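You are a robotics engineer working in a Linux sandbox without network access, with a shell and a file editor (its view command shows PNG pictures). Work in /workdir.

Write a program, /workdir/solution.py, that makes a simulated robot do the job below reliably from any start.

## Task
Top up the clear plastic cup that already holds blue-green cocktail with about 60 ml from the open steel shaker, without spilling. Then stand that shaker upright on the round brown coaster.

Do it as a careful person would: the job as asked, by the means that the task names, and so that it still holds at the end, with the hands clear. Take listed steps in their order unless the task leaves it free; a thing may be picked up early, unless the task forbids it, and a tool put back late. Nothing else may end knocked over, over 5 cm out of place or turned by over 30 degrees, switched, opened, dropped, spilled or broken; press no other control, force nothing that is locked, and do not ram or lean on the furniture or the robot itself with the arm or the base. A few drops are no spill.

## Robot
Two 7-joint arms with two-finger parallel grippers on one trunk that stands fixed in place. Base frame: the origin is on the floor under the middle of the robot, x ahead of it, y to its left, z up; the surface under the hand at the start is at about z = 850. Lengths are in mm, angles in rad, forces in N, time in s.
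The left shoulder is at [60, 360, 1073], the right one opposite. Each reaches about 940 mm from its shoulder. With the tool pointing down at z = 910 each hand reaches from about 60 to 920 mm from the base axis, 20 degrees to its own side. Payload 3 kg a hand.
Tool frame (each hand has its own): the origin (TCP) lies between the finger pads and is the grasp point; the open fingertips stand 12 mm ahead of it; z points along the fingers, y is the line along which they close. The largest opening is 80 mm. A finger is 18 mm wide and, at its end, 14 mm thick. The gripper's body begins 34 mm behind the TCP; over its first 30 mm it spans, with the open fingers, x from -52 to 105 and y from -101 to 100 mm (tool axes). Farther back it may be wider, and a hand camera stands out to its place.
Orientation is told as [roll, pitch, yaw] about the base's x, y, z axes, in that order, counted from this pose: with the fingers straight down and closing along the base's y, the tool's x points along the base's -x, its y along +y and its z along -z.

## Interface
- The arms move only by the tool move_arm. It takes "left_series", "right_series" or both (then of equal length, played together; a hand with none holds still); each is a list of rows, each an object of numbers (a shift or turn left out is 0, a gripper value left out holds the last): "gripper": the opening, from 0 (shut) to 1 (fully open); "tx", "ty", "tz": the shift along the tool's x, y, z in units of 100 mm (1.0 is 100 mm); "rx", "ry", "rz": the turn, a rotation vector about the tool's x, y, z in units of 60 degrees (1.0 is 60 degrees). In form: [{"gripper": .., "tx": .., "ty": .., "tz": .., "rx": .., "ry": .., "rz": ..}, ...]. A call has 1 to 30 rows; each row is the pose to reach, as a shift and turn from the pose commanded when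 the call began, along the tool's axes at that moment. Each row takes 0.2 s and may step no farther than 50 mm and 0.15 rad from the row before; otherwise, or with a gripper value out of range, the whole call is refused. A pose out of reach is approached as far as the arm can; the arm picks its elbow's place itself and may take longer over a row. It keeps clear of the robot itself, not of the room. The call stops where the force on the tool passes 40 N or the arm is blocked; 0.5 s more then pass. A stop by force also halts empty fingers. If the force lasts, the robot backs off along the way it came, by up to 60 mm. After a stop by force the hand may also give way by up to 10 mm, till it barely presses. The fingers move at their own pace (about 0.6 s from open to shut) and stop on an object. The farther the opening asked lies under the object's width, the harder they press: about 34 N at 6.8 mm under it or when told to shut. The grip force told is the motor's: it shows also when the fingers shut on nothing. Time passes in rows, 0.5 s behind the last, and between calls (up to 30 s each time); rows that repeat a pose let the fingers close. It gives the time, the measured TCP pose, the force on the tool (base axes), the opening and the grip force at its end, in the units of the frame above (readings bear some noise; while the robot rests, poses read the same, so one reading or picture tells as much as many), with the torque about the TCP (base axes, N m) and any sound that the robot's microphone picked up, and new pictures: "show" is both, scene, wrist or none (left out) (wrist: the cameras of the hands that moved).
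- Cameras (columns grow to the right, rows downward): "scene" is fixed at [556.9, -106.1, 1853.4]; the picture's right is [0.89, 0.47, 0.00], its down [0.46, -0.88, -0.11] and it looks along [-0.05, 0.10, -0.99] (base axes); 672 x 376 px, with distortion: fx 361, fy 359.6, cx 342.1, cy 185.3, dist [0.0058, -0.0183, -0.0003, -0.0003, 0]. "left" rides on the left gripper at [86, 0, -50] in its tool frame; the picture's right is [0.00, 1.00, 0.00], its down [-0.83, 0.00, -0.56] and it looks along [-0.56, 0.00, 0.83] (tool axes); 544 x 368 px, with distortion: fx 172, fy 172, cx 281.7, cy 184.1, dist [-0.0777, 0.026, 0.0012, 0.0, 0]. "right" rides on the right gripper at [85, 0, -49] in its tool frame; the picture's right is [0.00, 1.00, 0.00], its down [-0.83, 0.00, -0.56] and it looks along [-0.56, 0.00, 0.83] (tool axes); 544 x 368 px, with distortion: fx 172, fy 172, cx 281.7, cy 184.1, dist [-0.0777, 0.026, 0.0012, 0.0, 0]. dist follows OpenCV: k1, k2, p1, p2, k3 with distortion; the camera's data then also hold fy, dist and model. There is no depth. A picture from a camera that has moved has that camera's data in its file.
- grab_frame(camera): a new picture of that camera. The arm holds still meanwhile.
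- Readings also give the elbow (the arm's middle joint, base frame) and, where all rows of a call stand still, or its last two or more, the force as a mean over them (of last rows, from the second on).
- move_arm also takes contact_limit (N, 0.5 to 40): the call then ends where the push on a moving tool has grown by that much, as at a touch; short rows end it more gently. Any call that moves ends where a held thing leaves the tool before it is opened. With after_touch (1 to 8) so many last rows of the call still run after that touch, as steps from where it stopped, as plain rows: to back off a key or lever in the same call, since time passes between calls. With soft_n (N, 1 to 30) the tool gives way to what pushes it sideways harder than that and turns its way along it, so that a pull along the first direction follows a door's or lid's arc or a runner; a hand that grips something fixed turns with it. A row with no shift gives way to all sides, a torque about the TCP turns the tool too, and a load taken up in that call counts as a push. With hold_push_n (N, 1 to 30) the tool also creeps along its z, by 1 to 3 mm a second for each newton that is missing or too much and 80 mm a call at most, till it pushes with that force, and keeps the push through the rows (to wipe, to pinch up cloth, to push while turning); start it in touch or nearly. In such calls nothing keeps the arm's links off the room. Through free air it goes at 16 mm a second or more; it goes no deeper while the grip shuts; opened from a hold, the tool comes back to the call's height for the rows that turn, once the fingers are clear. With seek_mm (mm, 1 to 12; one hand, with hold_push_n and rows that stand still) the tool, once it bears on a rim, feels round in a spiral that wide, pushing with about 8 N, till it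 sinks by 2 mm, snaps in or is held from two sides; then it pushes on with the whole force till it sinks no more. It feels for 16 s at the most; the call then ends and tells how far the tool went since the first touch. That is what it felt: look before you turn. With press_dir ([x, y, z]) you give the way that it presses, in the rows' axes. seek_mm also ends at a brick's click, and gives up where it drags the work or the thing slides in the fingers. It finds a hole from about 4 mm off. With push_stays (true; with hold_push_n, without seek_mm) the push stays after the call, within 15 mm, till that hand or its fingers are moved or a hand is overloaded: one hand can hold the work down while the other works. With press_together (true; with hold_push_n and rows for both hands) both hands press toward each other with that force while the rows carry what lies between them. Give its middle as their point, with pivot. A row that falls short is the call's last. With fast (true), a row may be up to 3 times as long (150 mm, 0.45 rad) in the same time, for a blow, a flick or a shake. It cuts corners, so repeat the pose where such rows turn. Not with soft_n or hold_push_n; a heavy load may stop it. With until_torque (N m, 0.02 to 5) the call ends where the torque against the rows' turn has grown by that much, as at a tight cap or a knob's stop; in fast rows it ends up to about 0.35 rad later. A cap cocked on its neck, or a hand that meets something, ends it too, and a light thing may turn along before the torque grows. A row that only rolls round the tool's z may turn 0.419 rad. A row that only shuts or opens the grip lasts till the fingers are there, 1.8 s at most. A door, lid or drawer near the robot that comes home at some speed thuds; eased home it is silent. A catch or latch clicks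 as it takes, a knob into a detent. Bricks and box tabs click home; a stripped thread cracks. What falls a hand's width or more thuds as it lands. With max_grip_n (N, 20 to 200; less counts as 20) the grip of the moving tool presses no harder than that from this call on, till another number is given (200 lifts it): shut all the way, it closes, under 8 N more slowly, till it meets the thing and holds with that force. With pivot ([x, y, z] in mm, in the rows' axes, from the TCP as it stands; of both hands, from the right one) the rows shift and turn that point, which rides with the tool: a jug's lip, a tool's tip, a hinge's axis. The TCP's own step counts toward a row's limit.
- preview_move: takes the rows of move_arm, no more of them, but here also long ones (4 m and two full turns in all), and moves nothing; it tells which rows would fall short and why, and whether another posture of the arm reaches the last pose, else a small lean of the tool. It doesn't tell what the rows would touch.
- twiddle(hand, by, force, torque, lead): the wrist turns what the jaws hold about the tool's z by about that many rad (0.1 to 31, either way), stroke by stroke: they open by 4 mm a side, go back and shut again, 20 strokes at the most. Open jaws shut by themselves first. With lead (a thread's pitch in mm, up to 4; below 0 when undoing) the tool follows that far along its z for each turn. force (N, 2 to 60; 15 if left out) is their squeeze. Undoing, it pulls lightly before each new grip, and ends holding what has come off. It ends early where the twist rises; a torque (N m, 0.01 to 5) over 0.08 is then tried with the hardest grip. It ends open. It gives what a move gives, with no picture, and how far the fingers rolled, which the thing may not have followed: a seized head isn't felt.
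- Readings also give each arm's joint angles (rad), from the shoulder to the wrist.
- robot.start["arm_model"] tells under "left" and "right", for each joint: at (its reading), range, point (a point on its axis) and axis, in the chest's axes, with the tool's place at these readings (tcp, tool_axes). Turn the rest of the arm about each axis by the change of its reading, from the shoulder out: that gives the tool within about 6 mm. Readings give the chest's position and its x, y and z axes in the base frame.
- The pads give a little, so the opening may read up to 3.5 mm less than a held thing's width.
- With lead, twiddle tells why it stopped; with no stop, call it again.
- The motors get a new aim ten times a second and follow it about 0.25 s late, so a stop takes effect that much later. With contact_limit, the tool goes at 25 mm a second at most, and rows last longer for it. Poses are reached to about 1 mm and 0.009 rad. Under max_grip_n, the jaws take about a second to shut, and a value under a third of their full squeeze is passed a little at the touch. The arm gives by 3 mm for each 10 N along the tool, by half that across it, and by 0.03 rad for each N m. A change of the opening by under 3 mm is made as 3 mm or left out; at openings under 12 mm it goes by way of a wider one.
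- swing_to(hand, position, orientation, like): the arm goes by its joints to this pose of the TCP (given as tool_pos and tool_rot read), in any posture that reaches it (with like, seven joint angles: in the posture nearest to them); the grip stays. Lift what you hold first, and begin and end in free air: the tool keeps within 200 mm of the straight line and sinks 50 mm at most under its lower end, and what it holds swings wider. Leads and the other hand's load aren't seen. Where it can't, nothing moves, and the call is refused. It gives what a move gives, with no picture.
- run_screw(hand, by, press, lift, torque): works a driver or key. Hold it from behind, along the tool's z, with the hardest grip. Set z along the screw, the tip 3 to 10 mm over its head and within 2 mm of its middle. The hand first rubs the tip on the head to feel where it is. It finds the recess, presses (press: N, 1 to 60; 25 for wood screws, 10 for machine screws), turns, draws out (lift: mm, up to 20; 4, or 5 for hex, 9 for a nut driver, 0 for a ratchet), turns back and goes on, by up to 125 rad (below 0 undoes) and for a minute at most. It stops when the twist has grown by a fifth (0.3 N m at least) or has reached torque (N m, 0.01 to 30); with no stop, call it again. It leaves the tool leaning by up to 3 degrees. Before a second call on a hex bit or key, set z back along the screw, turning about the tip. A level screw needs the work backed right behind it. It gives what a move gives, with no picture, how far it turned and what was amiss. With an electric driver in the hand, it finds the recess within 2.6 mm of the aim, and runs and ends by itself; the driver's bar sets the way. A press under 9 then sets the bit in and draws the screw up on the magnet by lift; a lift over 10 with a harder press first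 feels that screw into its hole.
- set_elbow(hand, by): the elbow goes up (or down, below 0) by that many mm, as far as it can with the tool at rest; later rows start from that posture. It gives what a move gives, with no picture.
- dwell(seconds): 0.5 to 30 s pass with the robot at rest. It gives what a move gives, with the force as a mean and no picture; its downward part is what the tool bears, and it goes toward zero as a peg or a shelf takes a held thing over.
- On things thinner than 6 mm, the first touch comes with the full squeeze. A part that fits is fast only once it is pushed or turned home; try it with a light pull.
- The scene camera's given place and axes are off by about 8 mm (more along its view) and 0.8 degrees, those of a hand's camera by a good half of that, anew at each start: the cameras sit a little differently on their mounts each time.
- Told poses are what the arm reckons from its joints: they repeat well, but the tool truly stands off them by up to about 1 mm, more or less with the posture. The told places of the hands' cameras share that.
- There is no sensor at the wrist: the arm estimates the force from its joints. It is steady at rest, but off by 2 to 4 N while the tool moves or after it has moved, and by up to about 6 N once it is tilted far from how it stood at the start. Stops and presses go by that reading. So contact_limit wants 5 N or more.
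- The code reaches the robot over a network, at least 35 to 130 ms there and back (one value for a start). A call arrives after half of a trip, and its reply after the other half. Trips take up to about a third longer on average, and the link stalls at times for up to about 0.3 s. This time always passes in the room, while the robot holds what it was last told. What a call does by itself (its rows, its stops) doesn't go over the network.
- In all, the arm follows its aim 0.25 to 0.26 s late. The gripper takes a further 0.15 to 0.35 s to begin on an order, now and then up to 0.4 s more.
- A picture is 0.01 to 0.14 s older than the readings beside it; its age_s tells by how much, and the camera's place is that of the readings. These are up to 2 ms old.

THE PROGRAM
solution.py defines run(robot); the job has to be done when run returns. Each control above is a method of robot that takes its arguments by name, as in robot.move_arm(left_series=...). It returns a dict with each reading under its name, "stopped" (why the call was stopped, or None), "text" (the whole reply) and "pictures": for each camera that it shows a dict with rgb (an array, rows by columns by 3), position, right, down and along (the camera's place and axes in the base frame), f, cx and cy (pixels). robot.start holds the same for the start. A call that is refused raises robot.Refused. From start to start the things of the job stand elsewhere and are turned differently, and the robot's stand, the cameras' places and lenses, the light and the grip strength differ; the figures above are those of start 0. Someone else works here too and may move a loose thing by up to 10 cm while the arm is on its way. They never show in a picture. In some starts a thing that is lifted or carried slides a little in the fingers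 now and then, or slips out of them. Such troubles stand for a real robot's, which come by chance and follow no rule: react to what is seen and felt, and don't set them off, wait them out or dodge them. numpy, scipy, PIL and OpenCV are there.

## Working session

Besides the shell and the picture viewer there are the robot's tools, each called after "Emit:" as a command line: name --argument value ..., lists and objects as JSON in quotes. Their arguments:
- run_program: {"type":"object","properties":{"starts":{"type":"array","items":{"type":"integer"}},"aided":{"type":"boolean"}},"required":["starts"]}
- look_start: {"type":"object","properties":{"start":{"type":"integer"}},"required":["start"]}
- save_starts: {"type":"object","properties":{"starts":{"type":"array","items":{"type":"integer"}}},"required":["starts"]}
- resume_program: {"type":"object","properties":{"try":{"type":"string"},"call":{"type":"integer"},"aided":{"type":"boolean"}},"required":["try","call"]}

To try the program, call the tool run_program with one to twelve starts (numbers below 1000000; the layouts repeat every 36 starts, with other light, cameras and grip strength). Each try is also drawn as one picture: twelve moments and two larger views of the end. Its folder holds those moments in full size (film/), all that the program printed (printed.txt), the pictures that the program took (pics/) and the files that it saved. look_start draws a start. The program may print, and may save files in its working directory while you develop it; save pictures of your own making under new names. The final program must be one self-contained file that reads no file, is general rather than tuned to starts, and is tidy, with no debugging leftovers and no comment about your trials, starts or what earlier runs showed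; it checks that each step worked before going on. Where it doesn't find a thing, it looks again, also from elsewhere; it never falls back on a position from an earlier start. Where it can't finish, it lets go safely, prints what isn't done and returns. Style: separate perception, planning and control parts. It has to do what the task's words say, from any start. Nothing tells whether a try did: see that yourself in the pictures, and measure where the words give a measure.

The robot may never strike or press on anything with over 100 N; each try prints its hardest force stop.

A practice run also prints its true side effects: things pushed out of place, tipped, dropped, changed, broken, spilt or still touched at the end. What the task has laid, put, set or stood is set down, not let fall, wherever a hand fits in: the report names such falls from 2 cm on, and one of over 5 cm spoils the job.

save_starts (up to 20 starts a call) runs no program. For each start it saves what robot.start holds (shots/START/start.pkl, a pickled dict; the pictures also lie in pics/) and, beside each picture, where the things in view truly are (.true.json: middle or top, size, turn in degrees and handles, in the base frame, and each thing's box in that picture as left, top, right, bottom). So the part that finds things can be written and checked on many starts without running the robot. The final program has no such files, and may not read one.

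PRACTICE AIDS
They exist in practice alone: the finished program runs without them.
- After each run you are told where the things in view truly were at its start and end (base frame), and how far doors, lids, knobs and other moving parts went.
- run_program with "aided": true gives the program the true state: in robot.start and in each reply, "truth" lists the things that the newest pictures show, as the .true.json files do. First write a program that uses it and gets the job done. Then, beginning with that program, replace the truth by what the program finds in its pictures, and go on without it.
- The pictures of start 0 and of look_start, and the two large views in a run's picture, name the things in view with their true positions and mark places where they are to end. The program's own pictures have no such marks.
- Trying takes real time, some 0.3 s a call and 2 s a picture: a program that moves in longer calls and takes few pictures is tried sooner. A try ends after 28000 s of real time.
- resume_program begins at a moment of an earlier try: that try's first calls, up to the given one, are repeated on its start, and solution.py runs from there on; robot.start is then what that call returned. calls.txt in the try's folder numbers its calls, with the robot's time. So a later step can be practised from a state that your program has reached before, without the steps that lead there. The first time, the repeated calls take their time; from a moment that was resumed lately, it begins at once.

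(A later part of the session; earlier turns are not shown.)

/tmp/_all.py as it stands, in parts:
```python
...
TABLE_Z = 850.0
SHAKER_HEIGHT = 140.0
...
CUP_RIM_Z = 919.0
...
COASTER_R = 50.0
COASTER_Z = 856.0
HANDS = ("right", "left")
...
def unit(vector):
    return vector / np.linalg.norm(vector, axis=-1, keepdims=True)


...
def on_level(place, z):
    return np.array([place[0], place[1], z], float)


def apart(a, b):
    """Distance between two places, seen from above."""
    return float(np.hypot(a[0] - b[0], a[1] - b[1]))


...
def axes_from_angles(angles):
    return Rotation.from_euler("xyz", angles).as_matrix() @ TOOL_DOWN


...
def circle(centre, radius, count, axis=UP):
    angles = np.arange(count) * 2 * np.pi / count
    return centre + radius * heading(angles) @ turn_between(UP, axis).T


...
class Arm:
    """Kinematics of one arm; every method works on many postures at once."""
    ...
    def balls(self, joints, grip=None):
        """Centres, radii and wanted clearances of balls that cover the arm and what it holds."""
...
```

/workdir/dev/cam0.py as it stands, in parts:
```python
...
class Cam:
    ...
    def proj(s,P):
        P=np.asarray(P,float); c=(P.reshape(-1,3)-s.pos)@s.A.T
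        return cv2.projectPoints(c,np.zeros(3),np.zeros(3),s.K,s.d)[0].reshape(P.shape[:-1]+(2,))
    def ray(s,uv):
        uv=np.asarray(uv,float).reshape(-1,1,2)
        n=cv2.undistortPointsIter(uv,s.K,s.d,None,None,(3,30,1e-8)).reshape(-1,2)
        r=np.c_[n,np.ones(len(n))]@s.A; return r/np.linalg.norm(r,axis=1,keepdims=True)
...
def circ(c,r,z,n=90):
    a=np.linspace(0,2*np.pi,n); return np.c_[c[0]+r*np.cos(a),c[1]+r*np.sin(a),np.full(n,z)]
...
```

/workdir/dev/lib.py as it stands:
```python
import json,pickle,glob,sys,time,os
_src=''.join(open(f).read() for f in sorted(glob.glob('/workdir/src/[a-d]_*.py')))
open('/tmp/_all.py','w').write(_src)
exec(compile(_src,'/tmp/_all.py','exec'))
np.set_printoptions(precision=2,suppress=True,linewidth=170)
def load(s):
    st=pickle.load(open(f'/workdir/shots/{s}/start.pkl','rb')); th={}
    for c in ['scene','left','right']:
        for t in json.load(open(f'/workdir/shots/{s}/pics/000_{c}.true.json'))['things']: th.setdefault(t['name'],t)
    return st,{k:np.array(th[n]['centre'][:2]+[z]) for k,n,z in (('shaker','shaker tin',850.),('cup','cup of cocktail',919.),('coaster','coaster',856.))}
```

View /workdir/pics/a.png

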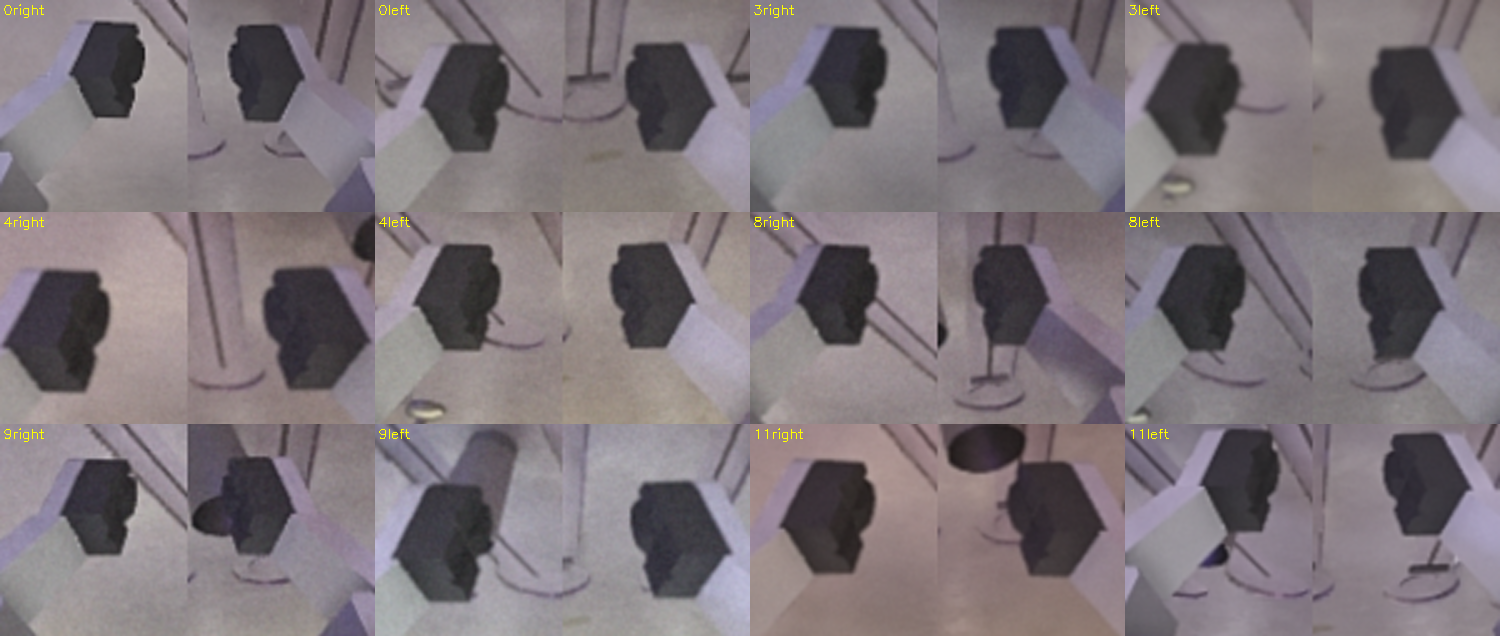

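Emit:
save_starts --starts '[36,37,38,39,40,41,42,43,44,45,46,47,48,49,50,51,52,53,54,55]'

```text
shots/36: start.pkl, pics/000_scene.true.json, pics/000_right.true.json, pics/000_left.true.json
shots/37: start.pkl, pics/000_scene.true.json, pics/000_right.true.json, pics/000_left.true.json
shots/38: start.pkl, pics/000_scene.true.json, pics/000_right.true.json, pics/000_left.true.json
shots/39: start.pkl, pics/000_scene.true.json, pics/000_right.true.json, pics/000_left.true.json
shots/40: start.pkl, pics/000_scene.true.json, pics/000_right.true.json, pics/000_left.true.json
shots/41: start.pkl, pics/000_scene.true.json, pics/000_right.true.json, pics/000_left.true.json
shots/42: start.pkl, pics/000_scene.true.json, pics/000_right.true.json, pics/000_left.true.json
shots/43: start.pkl, pics/000_scene.true.json, pics/000_right.true.json, pics/000_left.true.json
shots/44: start.pkl, pics/000_scene.true.json, pics/000_right.true.json, pics/000_left.true.json
shots/45: start.pkl, pics/000_scene.true.json, pics/000_right.true.json, pics/000_left.true.json
shots/46: start.pkl, pics/000_scene.true.json, pics/000_right.true.json, pics/000_left.true.json
shots/47: start.pkl, pics/000_scene.true.json, pics/000_right.true.json, pics/000_left.true.json
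shots/48: start.pkl, pics/000_scene.true.json, pics/000_right.true.json, pics/000_left.true.json
shots/49: start.pkl, pics/000_scene.true.json, pics/000_right.true.json, pics/000_left.true.json
shots/50: start.pkl, pics/000_scene.true.json, pics/000_right.true.json, pics/000_left.true.json
shots/51: start.pkl, pics/000_scene.true.json, pics/000_right.true.json, pics/000_left.true.json
shots/52: start.pkl, pics/000_scene.true.json, pics/000_right.true.json, pics/000_left.true.json
shots/53: start.pkl, pics/000_scene.true.json, pics/000_right.true.json, pics/000_left.true.json
shots/54: start.pkl, pics/000_scene.true.json, pics/000_right.true.json, pics/000_left.true.json
shots/55: start.pkl, pics/000_scene.true.json, pics/000_right.true.json, pics/000_left.true.json
```

Emit:
save_starts --starts '[56,57,58,59,60,61,62,63,64,65,66,67,68,69,70,71]'

```text
shots/56: start.pkl, pics/000_scene.true.json, pics/000_right.true.json, pics/000_left.true.json
shots/57: start.pkl, pics/000_scene.true.json, pics/000_right.true.json, pics/000_left.true.json
shots/58: start.pkl, pics/000_scene.true.json, pics/000_right.true.json, pics/000_left.true.json
shots/59: start.pkl, pics/000_scene.true.json, pics/000_right.true.json, pics/000_left.true.json
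shots/60: start.pkl, pics/000_scene.true.json, pics/000_right.true.json, pics/000_left.true.json
shots/61: start.pkl, pics/000_scene.true.json, pics/000_right.true.json, pics/000_left.true.json
shots/62: start.pkl, pics/000_scene.true.json, pics/000_right.true.json, pics/000_left.true.json
shots/63: start.pkl, pics/000_scene.true.json, pics/000_right.true.json, pics/000_left.true.json
shots/64: start.pkl, pics/000_scene.true.json, pics/000_right.true.json, pics/000_left.true.json
shots/65: start.pkl, pics/000_scene.true.json, pics/000_right.true.json, pics/000_left.true.json
shots/66: start.pkl, pics/000_scene.true.json, pics/000_right.true.json, pics/000_left.true.json
shots/67: start.pkl, pics/000_scene.true.json, pics/000_right.true.json, pics/000_left.true.json
shots/68: start.pkl, pics/000_scene.true.json, pics/000_right.true.json, pics/000_left.true.json
shots/69: start.pkl, pics/000_scene.true.json, pics/000_right.true.json, pics/000_left.true.json
shots/70: start.pkl, pics/000_scene.true.json, pics/000_right.true.json, pics/000_left.true.json
shots/71: start.pkl, pics/000_scene.true.json, pics/000_right.true.json, pics/000_left.true.json
```

```bash
cd /workdir/dev; cat > t6.py <<'E'
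from lib import *
from cam0 import Cam,circ
S={k:[] for k in ('shaker','cup','coaster','table')}; pads=[]
for s in range(72):
    st,T=load(s)
    for c in ('scene','left','right'):
        cam=Cam(st['pictures'][c]); im=cv2.GaussianBlur(cam.rgb.astype(np.float32),(0,0),.8)
        def samp(P):
            uv=cam.proj(P); ok=(uv[:,0]>0)&(uv[:,0]<im.shape[1]-1)&(uv[:,1]>0)&(uv[:,1]<(im.shape[0]-1 if c=='scene' else 235))&((P-cam.pos)@cam.A[2]>100)
            uv=uv[ok].round().astype(int); return im[uv[:,1],uv[:,0]]
        g=np.mgrid[450:1000:20,-500:500:20].reshape(2,-1).T; tab=samp(np.c_[g,np.full(len(g),850)]); m=np.median(tab,0); S['table'].append(m)
        for k,r,z in (('shaker',25,990),('cup',10,872),('coaster',25,856)):
            v=samp(np.vstack([circ(T[k],r,z,20),circ(T[k],r/2,z,10)]))
            if len(v)>25: S[k].append(np.r_[np.median(v,0)/m,c=='scene'])
        if c!='scene':
            grey=cv2.GaussianBlur(cam.rgb.astype(np.float32).mean(2),(0,0),.7); win=grey[205:330,140:430]
            thr=(np.percentile(win,2)+np.median(win))/2-.08*np.median(win)
            mask=cv2.morphologyEx((win<thr).astype(np.uint8),cv2.MORPH_OPEN,cv2.getStructuringElement(cv2.MORPH_ELLIPSE,(7,7)))
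            n,lab,stt,cen=cv2.connectedComponentsWithStats(mask)
            b=sorted([(cen[i]+[140,205],stt[i,4]) for i in range(1,n) if 450<stt[i,4]<1600],key=lambda b:b[0][0])
            if len(b)==2 and abs(b[0][1]/b[1][1]-1)<.12:
                R=axes_from_angles(st[c+'_tool_rot']); p=np.array(st[c+'_tool_pos'])
                rays=cam.ray([b[0][0],b[1][0]])@R; o=(cam.pos-p)@R
                sep=b[1][0][0]-b[0][0][0]
                pads.append(np.r_[rays.ravel(),o,b[0][1]/sep**2*1000,b[1][1]/sep**2*1000,(cam.A@R).ravel()])
            else: print('pads?',s,c,[(x[0].round(),x[1]) for x in b])
for k,v in S.items():
    v=np.array(v); print(k,len(v)); print(np.percentile(v[:,:3],[3,10,50,90,97],axis=0).T)
    if k!='table':
        print(' G-R/G+R',np.percentile((v[:,1]-v[:,0])/(v[:,1]+v[:,0]),[3,10,50,90,97]),' R-B/R+B',np.percentile((v[:,0]-v[:,2])/(v[:,2]+v[:,0]),[3,10,50,90,97]))
pads=np.array(pads); np.set_printoptions(precision=4); print(len(pads),pads.mean(0),pads.std(0))
mid=[]
for p in pads:
    a,b=p[:3],p[3:6]; 
    n=unit(a+b); ta,tb=np.linalg.lstsq(np.c_[-a,b],[0,92,0],rcond=None)[0]; mid.append(p[6:9]+(a*ta+b*tb)/2)
print(np.mean(mid,0),np.std(mid,0),np.abs(mid-np.mean(mid,0)).max(0))
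E
python3 t6.py
```

```text
pads? 1 right [(array([200., 256.]), np.int32(1009)), (array([362., 256.]), np.int32(1034)), (array([396., 231.]), np.int32(843))]
pads? 2 left [(array([157., 224.]), np.int32(684)), (array([214., 256.]), np.int32(790)), (array([363., 255.]), np.int32(846))]
pads? 2 right [(array([196., 261.]), np.int32(967)), (array([300., 228.]), np.int32(581)), (array([353., 261.]), np.int32(938))]
pads? 4 right [(array([189., 272.]), np.int32(1389)), (array([375., 271.]), np.int32(1441)), (array([411., 232.]), np.int32(824))]
pads? 9 right [(array([205., 257.]), np.int32(815)), (array([348., 257.]), np.int32(1044))]
pads? 11 right [(array([197., 261.]), np.int32(1163)), (array([344., 233.]), np.int32(501)), (array([370., 262.]), np.int32(1240))]
pads? 14 right [(array([210., 261.]), np.int32(1102)), (array([381., 260.]), np.int32(1300))]
pads? 19 left [(array([168., 215.]), np.int32(624)), (array([204., 260.]), np.int32(962)), (array([364., 262.]), np.int32(984))]
pads? 19 right [(array([190., 258.]), np.int32(1183)), (array([363., 259.]), np.int32(1182)), (array([380., 221.]), np.int32(1089))]
pads? 20 left [(array([154., 231.]), np.int32(622)), (array([207., 260.]), np.int32(1219)), (array([385., 261.]), np.int32(1387))]
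pads? 20 right [(array([193., 257.]), np.int32(1245)), (array([361., 212.]), np.int32(538)), (array([373., 255.]), np.int32(1301))]
pads? 23 left [(array([156., 218.]), np.int32(539)), (array([190., 258.]), np.int32(1256)), (array([363., 258.]), np.int32(1176))]
pads? 23 right [(array([210., 258.]), np.int32(826)), (array([332., 237.]), np.int32(484)), (array([361., 257.]), np.int32(878))]
pads? 28 left [(array([193., 257.]), np.int32(957)), (array([347., 259.]), np.int32(843))]
pads? 29 left [(array([156., 244.]), np.int32(630)), (array([203., 263.]), np.int32(1152)), (array([376., 262.]), np.int32(1201))]
pads? 29 right [(array([199., 258.]), np.int32(938)), (array([354., 256.]), np.int32(1141))]
pads? 30 left [(array([204., 252.]), np.int32(1117)), (array([360., 253.]), np.int32(961))]
pads? 30 right [(array([196., 254.]), np.int32(1144))]
pads? 31 left [(array([200., 258.]), np.int32(1204)), (array([363., 259.]), np.int32(1049))]
pads? 31 right [(array([196., 260.]), np.int32(1061)), (array([362., 253.]), np.int32(1432))]
pads? 34 left [(array([183., 263.]), np.int32(1560)), (array([355., 268.]), np.int32(1133))]
pads? 34 right [(array([200., 262.]), np.int32(1060)), (array([367., 260.]), np.int32(1235))]
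pads? 35 left [(array([201., 262.]), np.int32(1310)), (array([359., 267.]), np.int32(976))]
pads? 35 right [(array([204., 249.]), np.int32(826)), (array([354., 239.]), np.int32(1354))]
pads? 37 right [(array([186., 252.]), np.int32(1240))]
pads? 38 left [(array([174., 221.]), np.int32(539)), (array([199., 254.]), np.int32(1128)), (array([369., 255.]), np.int32(1139))]
pads? 38 right [(array([199., 257.]), np.int32(1084)), (array([360., 213.]), np.int32(578)), (array([365., 255.]), np.int32(1126))]
pads? 40 left [(array([200., 248.]), np.int32(1573)), (array([366., 260.]), np.int32(1048))]
pads? 40 right [(array([210., 267.]), np.int32(978))]
pads? 41 left [(array([184., 215.]), np.int32(958)), (array([194., 261.]), np.int32(1123)), (array([362., 262.]), np.int32(1069))]
pads? 41 right [(array([188., 260.]), np.int32(1095)), (array([352., 259.]), np.int32(1027)), (array([370., 214.]), np.int32(638))]
pads? 44 right [(array([205., 248.]), np.int32(876)), (array([337., 219.]), np.int32(901)), (array([360., 249.]), np.int32(886))]
pads? 45 left [(array([199., 248.]), np.int32(1282)), (array([367., 254.]), np.int32(1119))]
pads? 45 right [(array([206., 261.]), np.int32(976)), (array([365., 256.]), np.int32(1375))]
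pads? 47 left [(array([199., 255.]), np.int32(1364)), (array([366., 253.]), np.int32(1138))]
pads? 47 right [(array([208., 251.]), np.int32(865)), (array([358., 250.]), np.int32(1213))]
pads? 56 left [(array([180., 269.]), np.int32(1388)), (array([359., 268.]), np.int32(1218))]
pads? 56 right [(array([206., 251.]), np.int32(842)), (array([341., 214.]), np.int32(547)), (array([356., 250.]), np.int32(848))]
pads? 57 right [(array([202., 260.]), np.int32(959)), (array([360., 259.]), np.int32(985)), (array([397., 212.]), np.int32(595))]
pads? 59 left [(array([173., 221.]), np.int32(625)), (array([200., 255.]), np.int32(1144)), (array([370., 253.]), np.int32(1169))]
pads? 59 right [(array([196., 266.]), np.int32(1117)), (array([362., 260.]), np.int32(1493))]
pads? 65 left [(array([194., 243.]), np.int32(1266)), (array([342., 251.]), np.int32(824))]
pads? 66 left [(array([205., 251.]), np.int32(1344)), (array([357., 258.]), np.int32(909))]
pads? 66 right [(array([197., 269.]), np.int32(1177)), (array([370., 267.]), np.int32(1373))]
pads? 67 left [(array([172., 233.]), np.int32(556)), (array([196., 262.]), np.int32(1058)), (array([360., 262.]), np.int32(1006))]
pads? 67 right [(array([191., 261.]), np.int32(1390))]
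pads? 70 left [(array([156., 237.]), np.int32(526)), (array([190., 260.]), np.int32(1336)), (array([369., 259.]), np.int32(1304))]
pads? 70 right [(array([198., 257.]), np.int32(1084)), (array([355., 214.]), np.int32(747)), (array([364., 257.]), np.int32(1116))]
pads? 71 left [(array([201., 255.]), np.int32(1570)), (array([368., 262.]), np.int32(1140))]
pads? 71 right [(array([205., 259.]), np.int32(1034))]
shaker 166
[[0.22 0.23 0.29 0.38 0.42]
 [0.26 0.28 0.34 0.41 0.43]
 [0.24 0.26 0.34 0.41 0.45]]
 G-R/G+R [-0.    0.01  0.08  0.14  0.19]  R-B/R+B [-0.16 -0.14 -0.06 -0.02  0.  ]
cup 215
[[0.29 0.31 0.37 0.61 0.74]
 [0.38 0.7  0.96 1.06 1.11]
 [0.42 0.69 0.94 1.03 1.07]]
 G-R/G+R [0.01 0.12 0.4  0.53 0.54]  R-B/R+B [-0.53 -0.52 -0.4  -0.12 -0.03]
coaster 191
[[0.87 0.91 0.96 1.03 1.05]
 [0.69 0.71 0.76 0.84 0.86]
 [0.51 0.52 0.56 0.62 0.64]]
 G-R/G+R [-0.13 -0.12 -0.11 -0.1  -0.09]  R-B/R+B [0.23 0.25 0.26 0.28 0.29]
table 216
[[103.92 109.26 123.5  139.05 146.88]
 [ 93.62  98.18 109.98 124.41 129.57]
 [ 99.45 104.5  118.21 134.62 141.74]]
94 [ -0.775   -0.4057   0.4827  -0.7744   0.407    0.4824  86.2171   0.0489 -50.3187  38.873   39.5476  -0.0002   1.       0.0001  -0.827   -0.0002  -0.5622  -0.5622
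  -0.0002   0.827 ] [0.0164 0.0237 0.0292 0.0139 0.0282 0.0308 0.3639 0.3193 0.31   1.6486 1.7721 0.0009 0.     0.001  0.0006 0.0009 0.0009 0.0009 0.001  0.0006]
[-1.5656  0.1205  4.4775] [3.6192 2.6968 5.3205] [ 8.6004  6.4326 11.7153]
```

```bash
cd /workdir/src; cat > b_see.py <<'E'


# ======================================================================================
# Perception
# ======================================================================================

PAD_MIDDLE = np.array([-1.5, 0.0, 4.4])  # between the dark finger pads, in the tool frame
PAD_SPAN = 92.0  # from one pad's middle to the other's, with the hand open
MOUTH_R = 41.8  # the dark opening of the shaker
SEARCH_AREA = ((250.0, 1100.0), (-700.0, 750.0))
GRID = 4.0


def cup_radius(z):
    """Inner radius of the cup at a height."""
    return 35.8 - 0.16 * (CUP_RIM_Z - z)


def cup_volume(low, high):
    """What the cup holds between two levels."""
    a, b = cup_radius(low), cup_radius(high)
    return np.pi * (high - low) * (a * a + a * b + b * b) / 3e3


class View:
    """A picture, the camera that took it, and balls that cover the robot's parts before it."""

    def __init__(self, picture, shift=0.0, blockers=None):
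        self.rgb = picture["rgb"].astype(np.float32)
        self.position = np.array(picture["position"], float) + shift
        self.axes = np.array([picture["right"], picture["down"], picture["along"]], float)
        self.focal = np.array([picture["f"], picture.get("fy", picture["f"])], float)
        self.middle = np.array([picture["cx"], picture["cy"]], float)
        self.dist = np.array(picture.get("dist", np.zeros(5)), float)
        self.size = np.array(self.rgb.shape[1::-1])
        self.blockers = blockers
        self.white = None

    def project(self, points):
        """Pixels of points; those far outside the field of view land well off the picture."""
        local = (points - self.position) @ self.axes.T
        x, y = np.moveaxis(local[..., :2] / np.maximum(local[..., 2:], 1e-3), -1, 0)
        k1, k2, p1, p2, k3 = self.dist
        r2 = np.minimum(x * x + y * y, 1.2 * ((self.size / 2 / self.focal) ** 2).sum())
        radial = 1 + r2 * (k1 + r2 * (k2 + r2 * k3))
        bent = np.stack([x * (radial + 2 * p1 * y) + p2 * (r2 + 2 * x * x),
                         y * (radial + 2 * p2 * x) + p1 * (r2 + 2 * y * y)], axis=-1)
        return np.where(local[..., 2:] > 1e-3, np.clip(bent * self.focal + self.middle, -9e3, 9e3), -9e3)

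    def rays(self, pixels):
        matrix = np.array([[self.focal[0], 0, self.middle[0]], [0, self.focal[1], self.middle[1]], [0, 0, 1]])
        flat = cv2.undistortPoints(np.array(pixels, float).reshape(-1, 1, 2), matrix, self.dist).reshape(-1, 2)
        return unit(np.c_[flat, np.ones(len(flat))] @ self.axes)

    def sees(self, points):
        """Which points are in the picture and not behind the robot."""
        pixels = self.project(points)
        seen = ((pixels > 2) & (pixels < self.size - 3)).all(axis=-1)
        if self.blockers is not None:
            seen &= ~sight_blocked(self.position, points, *self.blockers)
        return seen

    @staticmethod
    def sample(image, pixels):
        u, v = (pixels[..., i].astype(np.float32) for i in (0, 1))
        return cv2.remap(image, u, v, cv2.INTER_LINEAR, borderMode=cv2.BORDER_REPLICATE)

    def colours(self):
        """Red, green and blue as shares of the counter's colour, which takes out the light's cast."""
        if self.white is None:
            counter = plane_grid(((450.0, 1000.0), (-550.0, 550.0)), TABLE_Z, 15.0)
            found = self.sample(self.rgb, self.project(counter))[self.sees(counter)]
            self.white = np.median(found if len(found) > 50 else self.rgb.reshape(-1, 3), axis=0)
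        return np.moveaxis(cv2.GaussianBlur(self.rgb, (0, 0), 0.7) / np.maximum(self.white, 1), -1, 0)


def sight_blocked(eye, points, centres, radii):
    """Which lines from the eye to points pass through a ball (but for those round the eye)."""
    offsets = centres - eye
    ranges = np.linalg.norm(offsets, axis=1)
    offsets, ranges, radii = (a[ranges > radii + 20] for a in (offsets, ranges, radii))
    lengths = np.linalg.norm(points - eye, axis=-1, keepdims=True)
    ahead = (points - eye) / lengths @ offsets.T
    return ((ahead > 0) & (ahead < lengths) & (ranges ** 2 - ahead ** 2 < radii ** 2)).any(axis=-1)


def plane_grid(area, z, step):
    x, y = np.meshgrid(np.arange(*area[0], step), np.arange(*area[1], step), indexing="ij")
    return np.stack([x, y, np.full_like(x, z)], axis=-1)


def darkness(view):
    return 1.0 - view.colours().mean(axis=0)


def turquoise(view):
    red, green, blue = view.colours()
    return np.minimum(green, blue) - red


def cork(view):
    red, _, blue = view.colours()
    return (red - blue) / (red + blue + 0.2)


@dataclass
class Disc:
    """The level disc by which a thing is known: its colour, where that begins and is sure, its size."""

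    colour: object
    faint: float
    sure: float
    radius: float
    z: float


DISCS = {"shaker": Disc(darkness, 0.40, 0.55, MOUTH_R, TABLE_Z + SHAKER_HEIGHT),
         "cup": Disc(turquoise, 0.12, 0.35, 28.0, 872.0),
         "coaster": Disc(cork, 0.09, 0.17, COASTER_R, COASTER_Z)}


def disc_evidence(view, disc, grid):
    """For each place of the grid: how much the view shows the disc there and something else round it."""
    likeness = np.clip((disc.colour(view) - disc.faint) / (disc.sure - disc.faint), 0, 1)
    seen = view.sees(grid).astype(np.float32)
    likeness = view.sample(likeness.astype(np.float32), view.project(grid)) * seen
    half = int((disc.radius + 24) / GRID)
    span = np.hypot(*np.mgrid[-half:half + 1, -half:half + 1]) * GRID
    means = []
    for shape, least in ((span < disc.radius, 0.7), ((span > disc.radius + 6) & (span < disc.radius + 22), 0.3)):
        kernel = (shape / shape.sum()).astype(np.float32)
        total, cover = (cv2.filter2D(a, -1, kernel, borderType=cv2.BORDER_CONSTANT) for a in (likeness, seen))
        means.append(total / np.maximum(cover, least))
    return np.maximum(0.0, means[0] - 1.5 * means[1])


def search_disc(views, disc, near=None):
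    """The rough middle of the disc that the views show, or None."""
    area = SEARCH_AREA if near is None else [(c - 200.0, c + 200.0) for c in near[:2]]
    grid = plane_grid(area, disc.z, GRID)
    evidence = [disc_evidence(view, disc, grid) for view in views]
    # The cameras disagree by a centimetre or so.
    total = sum(cv2.dilate(e, np.ones((5, 5))) + 0.2 * e for e in evidence)
    best = np.unravel_index(total.argmax(), total.shape)
    return grid[best] if total[best] > 0.4 else None


@dataclass
class Fit:
    values: np.ndarray
    share: float  # of the outline, found where it should be


def find_edges(view, image, outline, reach, least):
    """Where the image falls most steeply across a closed outline: pixels, normals, and which count."""
    pixels = view.project(outline)
    tangents = np.roll(pixels, -1, axis=0) - np.roll(pixels, 1, axis=0)
    normals = unit(np.c_[tangents[:, 1], -tangents[:, 0]] + 1e-9)
    normals *= np.sign((normals * (pixels - view.project(outline.mean(axis=0)))).sum(axis=1, keepdims=True))
    steps = np.arange(-reach - 1.5, reach + 1.6, 0.25)
    profiles = view.sample(image, pixels[:, None] + steps[:, None] * normals[:, None])
    drops = cv2.GaussianBlur(profiles[:, :-12] - profiles[:, 12:], (7, 1), 1.5)
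    best, rows = drops[:, 1:-1].argmax(axis=1) + 1, np.arange(len(drops))
    before, peak, after = (drops[rows, best + i] for i in (-1, 0, 1))
    offsets = steps[best + 6] + 0.125 * (after - before) / np.maximum(2 * peak - before - after, 1e-6)
    good = (peak > least) & (peak >= before) & (peak >= after)
    return pixels + offsets[:, None] * normals, normals, good


def fit_outline(view, image, outline_of, guess, spread, reaches, least, usable=None):
    """Fit an outline with some free values to the edge of a bright patch of the image.

    spread says how far each value may be from its guess; usable picks the points to go by.
    """
    image = np.ascontiguousarray(image, np.float32)
    guess = values = np.array(guess, float)
    for reach in reaches:
        outline = outline_of(values)
        edges, normals, good = find_edges(view, image, outline, reach, least)
        good &= view.sees(outline) & (True if usable is None else usable(outline))
        if good.sum() < 8:
            return Fit(guess, 0.0)

        def misses(trial):
            across = ((view.project(outline_of(trial)) - edges) * normals).sum(axis=1)
            return np.r_[across[good], 0.5 * (trial - guess) / spread]

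        values = least_squares(misses, values, loss="cauchy", f_scale=max(0.4, reach / 5), x_scale=spread).x
    return Fit(values, (np.abs(misses(values)[:good.sum()]) < 0.9).sum() / len(good))


def fit_disc(view, disc, guess, doubt=12.0, z_spread=0.01, usable=None):
    """The middle of a disc that lies within doubt of the guess."""
    scale = view.focal[0] / np.linalg.norm(on_level(guess, disc.z) - view.position)
    ring = circle(np.zeros(3), disc.radius, 90)
    reach = max(3.0, doubt * scale)
    return fit_outline(view, disc.colour(view), lambda middle: middle + ring, on_level(guess, disc.z),
                       np.array([50.0, 50.0, z_spread]), (reach, max(2.5, reach / 2), 2.0),
                       0.5 * (disc.sure - disc.faint), usable)


def camera_shift(picture, tcp, tool):
    """How far a hand's camera is from its told place, in the tool frame, going by the open pads.

    None if the pads do not stand out clearly in this picture.
    """
    view = View(picture)
    pads = view.project(tcp + (PAD_MIDDLE + np.outer([-0.5, 0.5], [0.0, PAD_SPAN, 0.0])) @ tool.T)
    left, top = np.maximum(0, pads[0] - [60, 55]).astype(int)
    right, bottom = (pads[1] + [60, 60]).astype(int)
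    grey = cv2.GaussianBlur(view.rgb.mean(axis=2), (0, 0), 0.7)[top:bottom, left:right]
    dark = (grey < 0.5 * np.percentile(grey, 3) + 0.42 * np.median(grey)).astype(np.uint8)
    dark = cv2.morphologyEx(dark, cv2.MORPH_OPEN, cv2.getStructuringElement(cv2.MORPH_ELLIPSE, (7, 7)))
    _, _, stats, middles = cv2.connectedComponentsWithStats(dark)
    stats, middles = stats[1:], middles[1:] + [left, top]
    if len(stats) < 2:
        return None
    pair = [np.linalg.norm(middles - pad, axis=1).argmin() for pad in pads]
    span = middles[pair[1]] - middles[pair[0]]
    if span[0] < 100 or abs(span[1]) > 4:
        return None
    areas, heights = stats[pair, cv2.CC_STAT_AREA] / span[0] ** 2, stats[pair, cv2.CC_STAT_HEIGHT] / span[0]
    if np.abs(areas - 0.039).max() > 0.005 or np.ptp(areas) > 0.0035 or np.ptp(heights) > 0.014:
        return None
    rays = view.rays(middles[pair]) @ tool
    ranges = np.linalg.lstsq(np.c_[-rays[0], rays[1]], [0.0, PAD_SPAN, 0.0], rcond=None)[0]
    return PAD_MIDDLE - ranges @ rays / 2 - (view.position - tcp) @ tool
E
cd ../dev; cat > t7.py <<'E'
from lib import *
E={k:[] for k in DISCS}; W=[]; nocal=0; t0=time.time()
for s in range(72):
    st,T=load(s); arms={h:Arm(st,h) for h in HANDS}
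    B=[arms[h].balls(arms[h].zero[None]) for h in HANDS]; bl=(np.vstack([b[0][0] for b in B]),np.hstack([b[1] for b in B]))
    views={'scene':View(st['pictures']['scene'],0,bl)}; cal={}
    for h in HANDS:
        R=axes_from_angles(st[h+'_tool_rot']); sh=camera_shift(st['pictures'][h],np.array(st[h+'_tool_pos']),R); cal[h]=sh
        nocal+=sh is None
        views[h]=View(st['pictures'][h],0 if sh is None else R@sh,bl)
    for k,d in DISCS.items():
        g=search_disc(list(views.values()),d)
        if g is None or apart(g,T[k])>25: print('MISS',s,k,g,T[k]); continue
        E[k].append(apart(g,T[k]))
        for c,v in views.items():
            f=fit_disc(v,d,g,20)
            if f.share>.5 and (c=='scene' or cal[c] is not None): W.append((s,k,c,f.values[:2]-T[k][:2],f.share,T[k][:2]-v.position[:2],v.position[2]-d.z,cal.get(c)))
print('time',(time.time()-t0)/72,'nocal',nocal,{k:(np.mean(v),np.max(v)) for k,v in E.items()})
for k in DISCS:
    for sc in (True,False):
        e=np.array([w[3] for w in W if w[1]==k and (w[2]=='scene')==sc]); print(k,'scene' if sc else 'wrist',len(e),e.mean(0),e.std(0),np.abs(e).max(0))
# residual camera offset from the wrist views: error = d_xy - offset/height * d_z
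A=[];b=[]
for w in W:
    if w[2]!='scene' and w[1]!='cup' and np.linalg.norm(w[5])/w[6]<1.3:
        A+=[[1,0,w[5][0]/w[6]],[0,1,w[5][1]/w[6]]]; b+=list(w[3])
A=np.array(A);b=np.array(b); x=np.linalg.lstsq(A,b,rcond=None)[0]; r=b-A@x
print('base offset of camera',x,'se',np.sqrt(np.diag(np.linalg.inv(A.T@A)))*r.std(),r.std())
E
python3 t7.py
```

```text
time 0.6590104566680061 nocal 40 {'shaker': (np.float64(5.783091160754272), np.float64(24.08318915758459)), 'cup': (np.float64(7.329046930194718), np.float64(16.0)), 'coaster': (np.float64(7.208059839878221), np.float64(17.029386365926403))}
shaker scene 72 [ 0.71 -0.4 ] [9.31 7.47] [24.43 18.75]
shaker wrist 96 [-2.03 -0.32] [3.19 3.26] [16.22 10.69]
cup scene 62 [-0.05  0.99] [10.12  8.51] [22.99 22.87]
cup wrist 16 [-4.61 -0.99] [1.39 1.52] [6.99 3.15]
coaster scene 70 [ 0.73 -0.69] [10.16  9.31] [24.44 19.95]
coaster wrist 89 [-4.02 -3.15] [3.82 4.46] [15.73 23.49]
base offset of camera [-1.53 -1.08 -2.23] se [0.28 0.24 0.31] 2.7054378894071034
```

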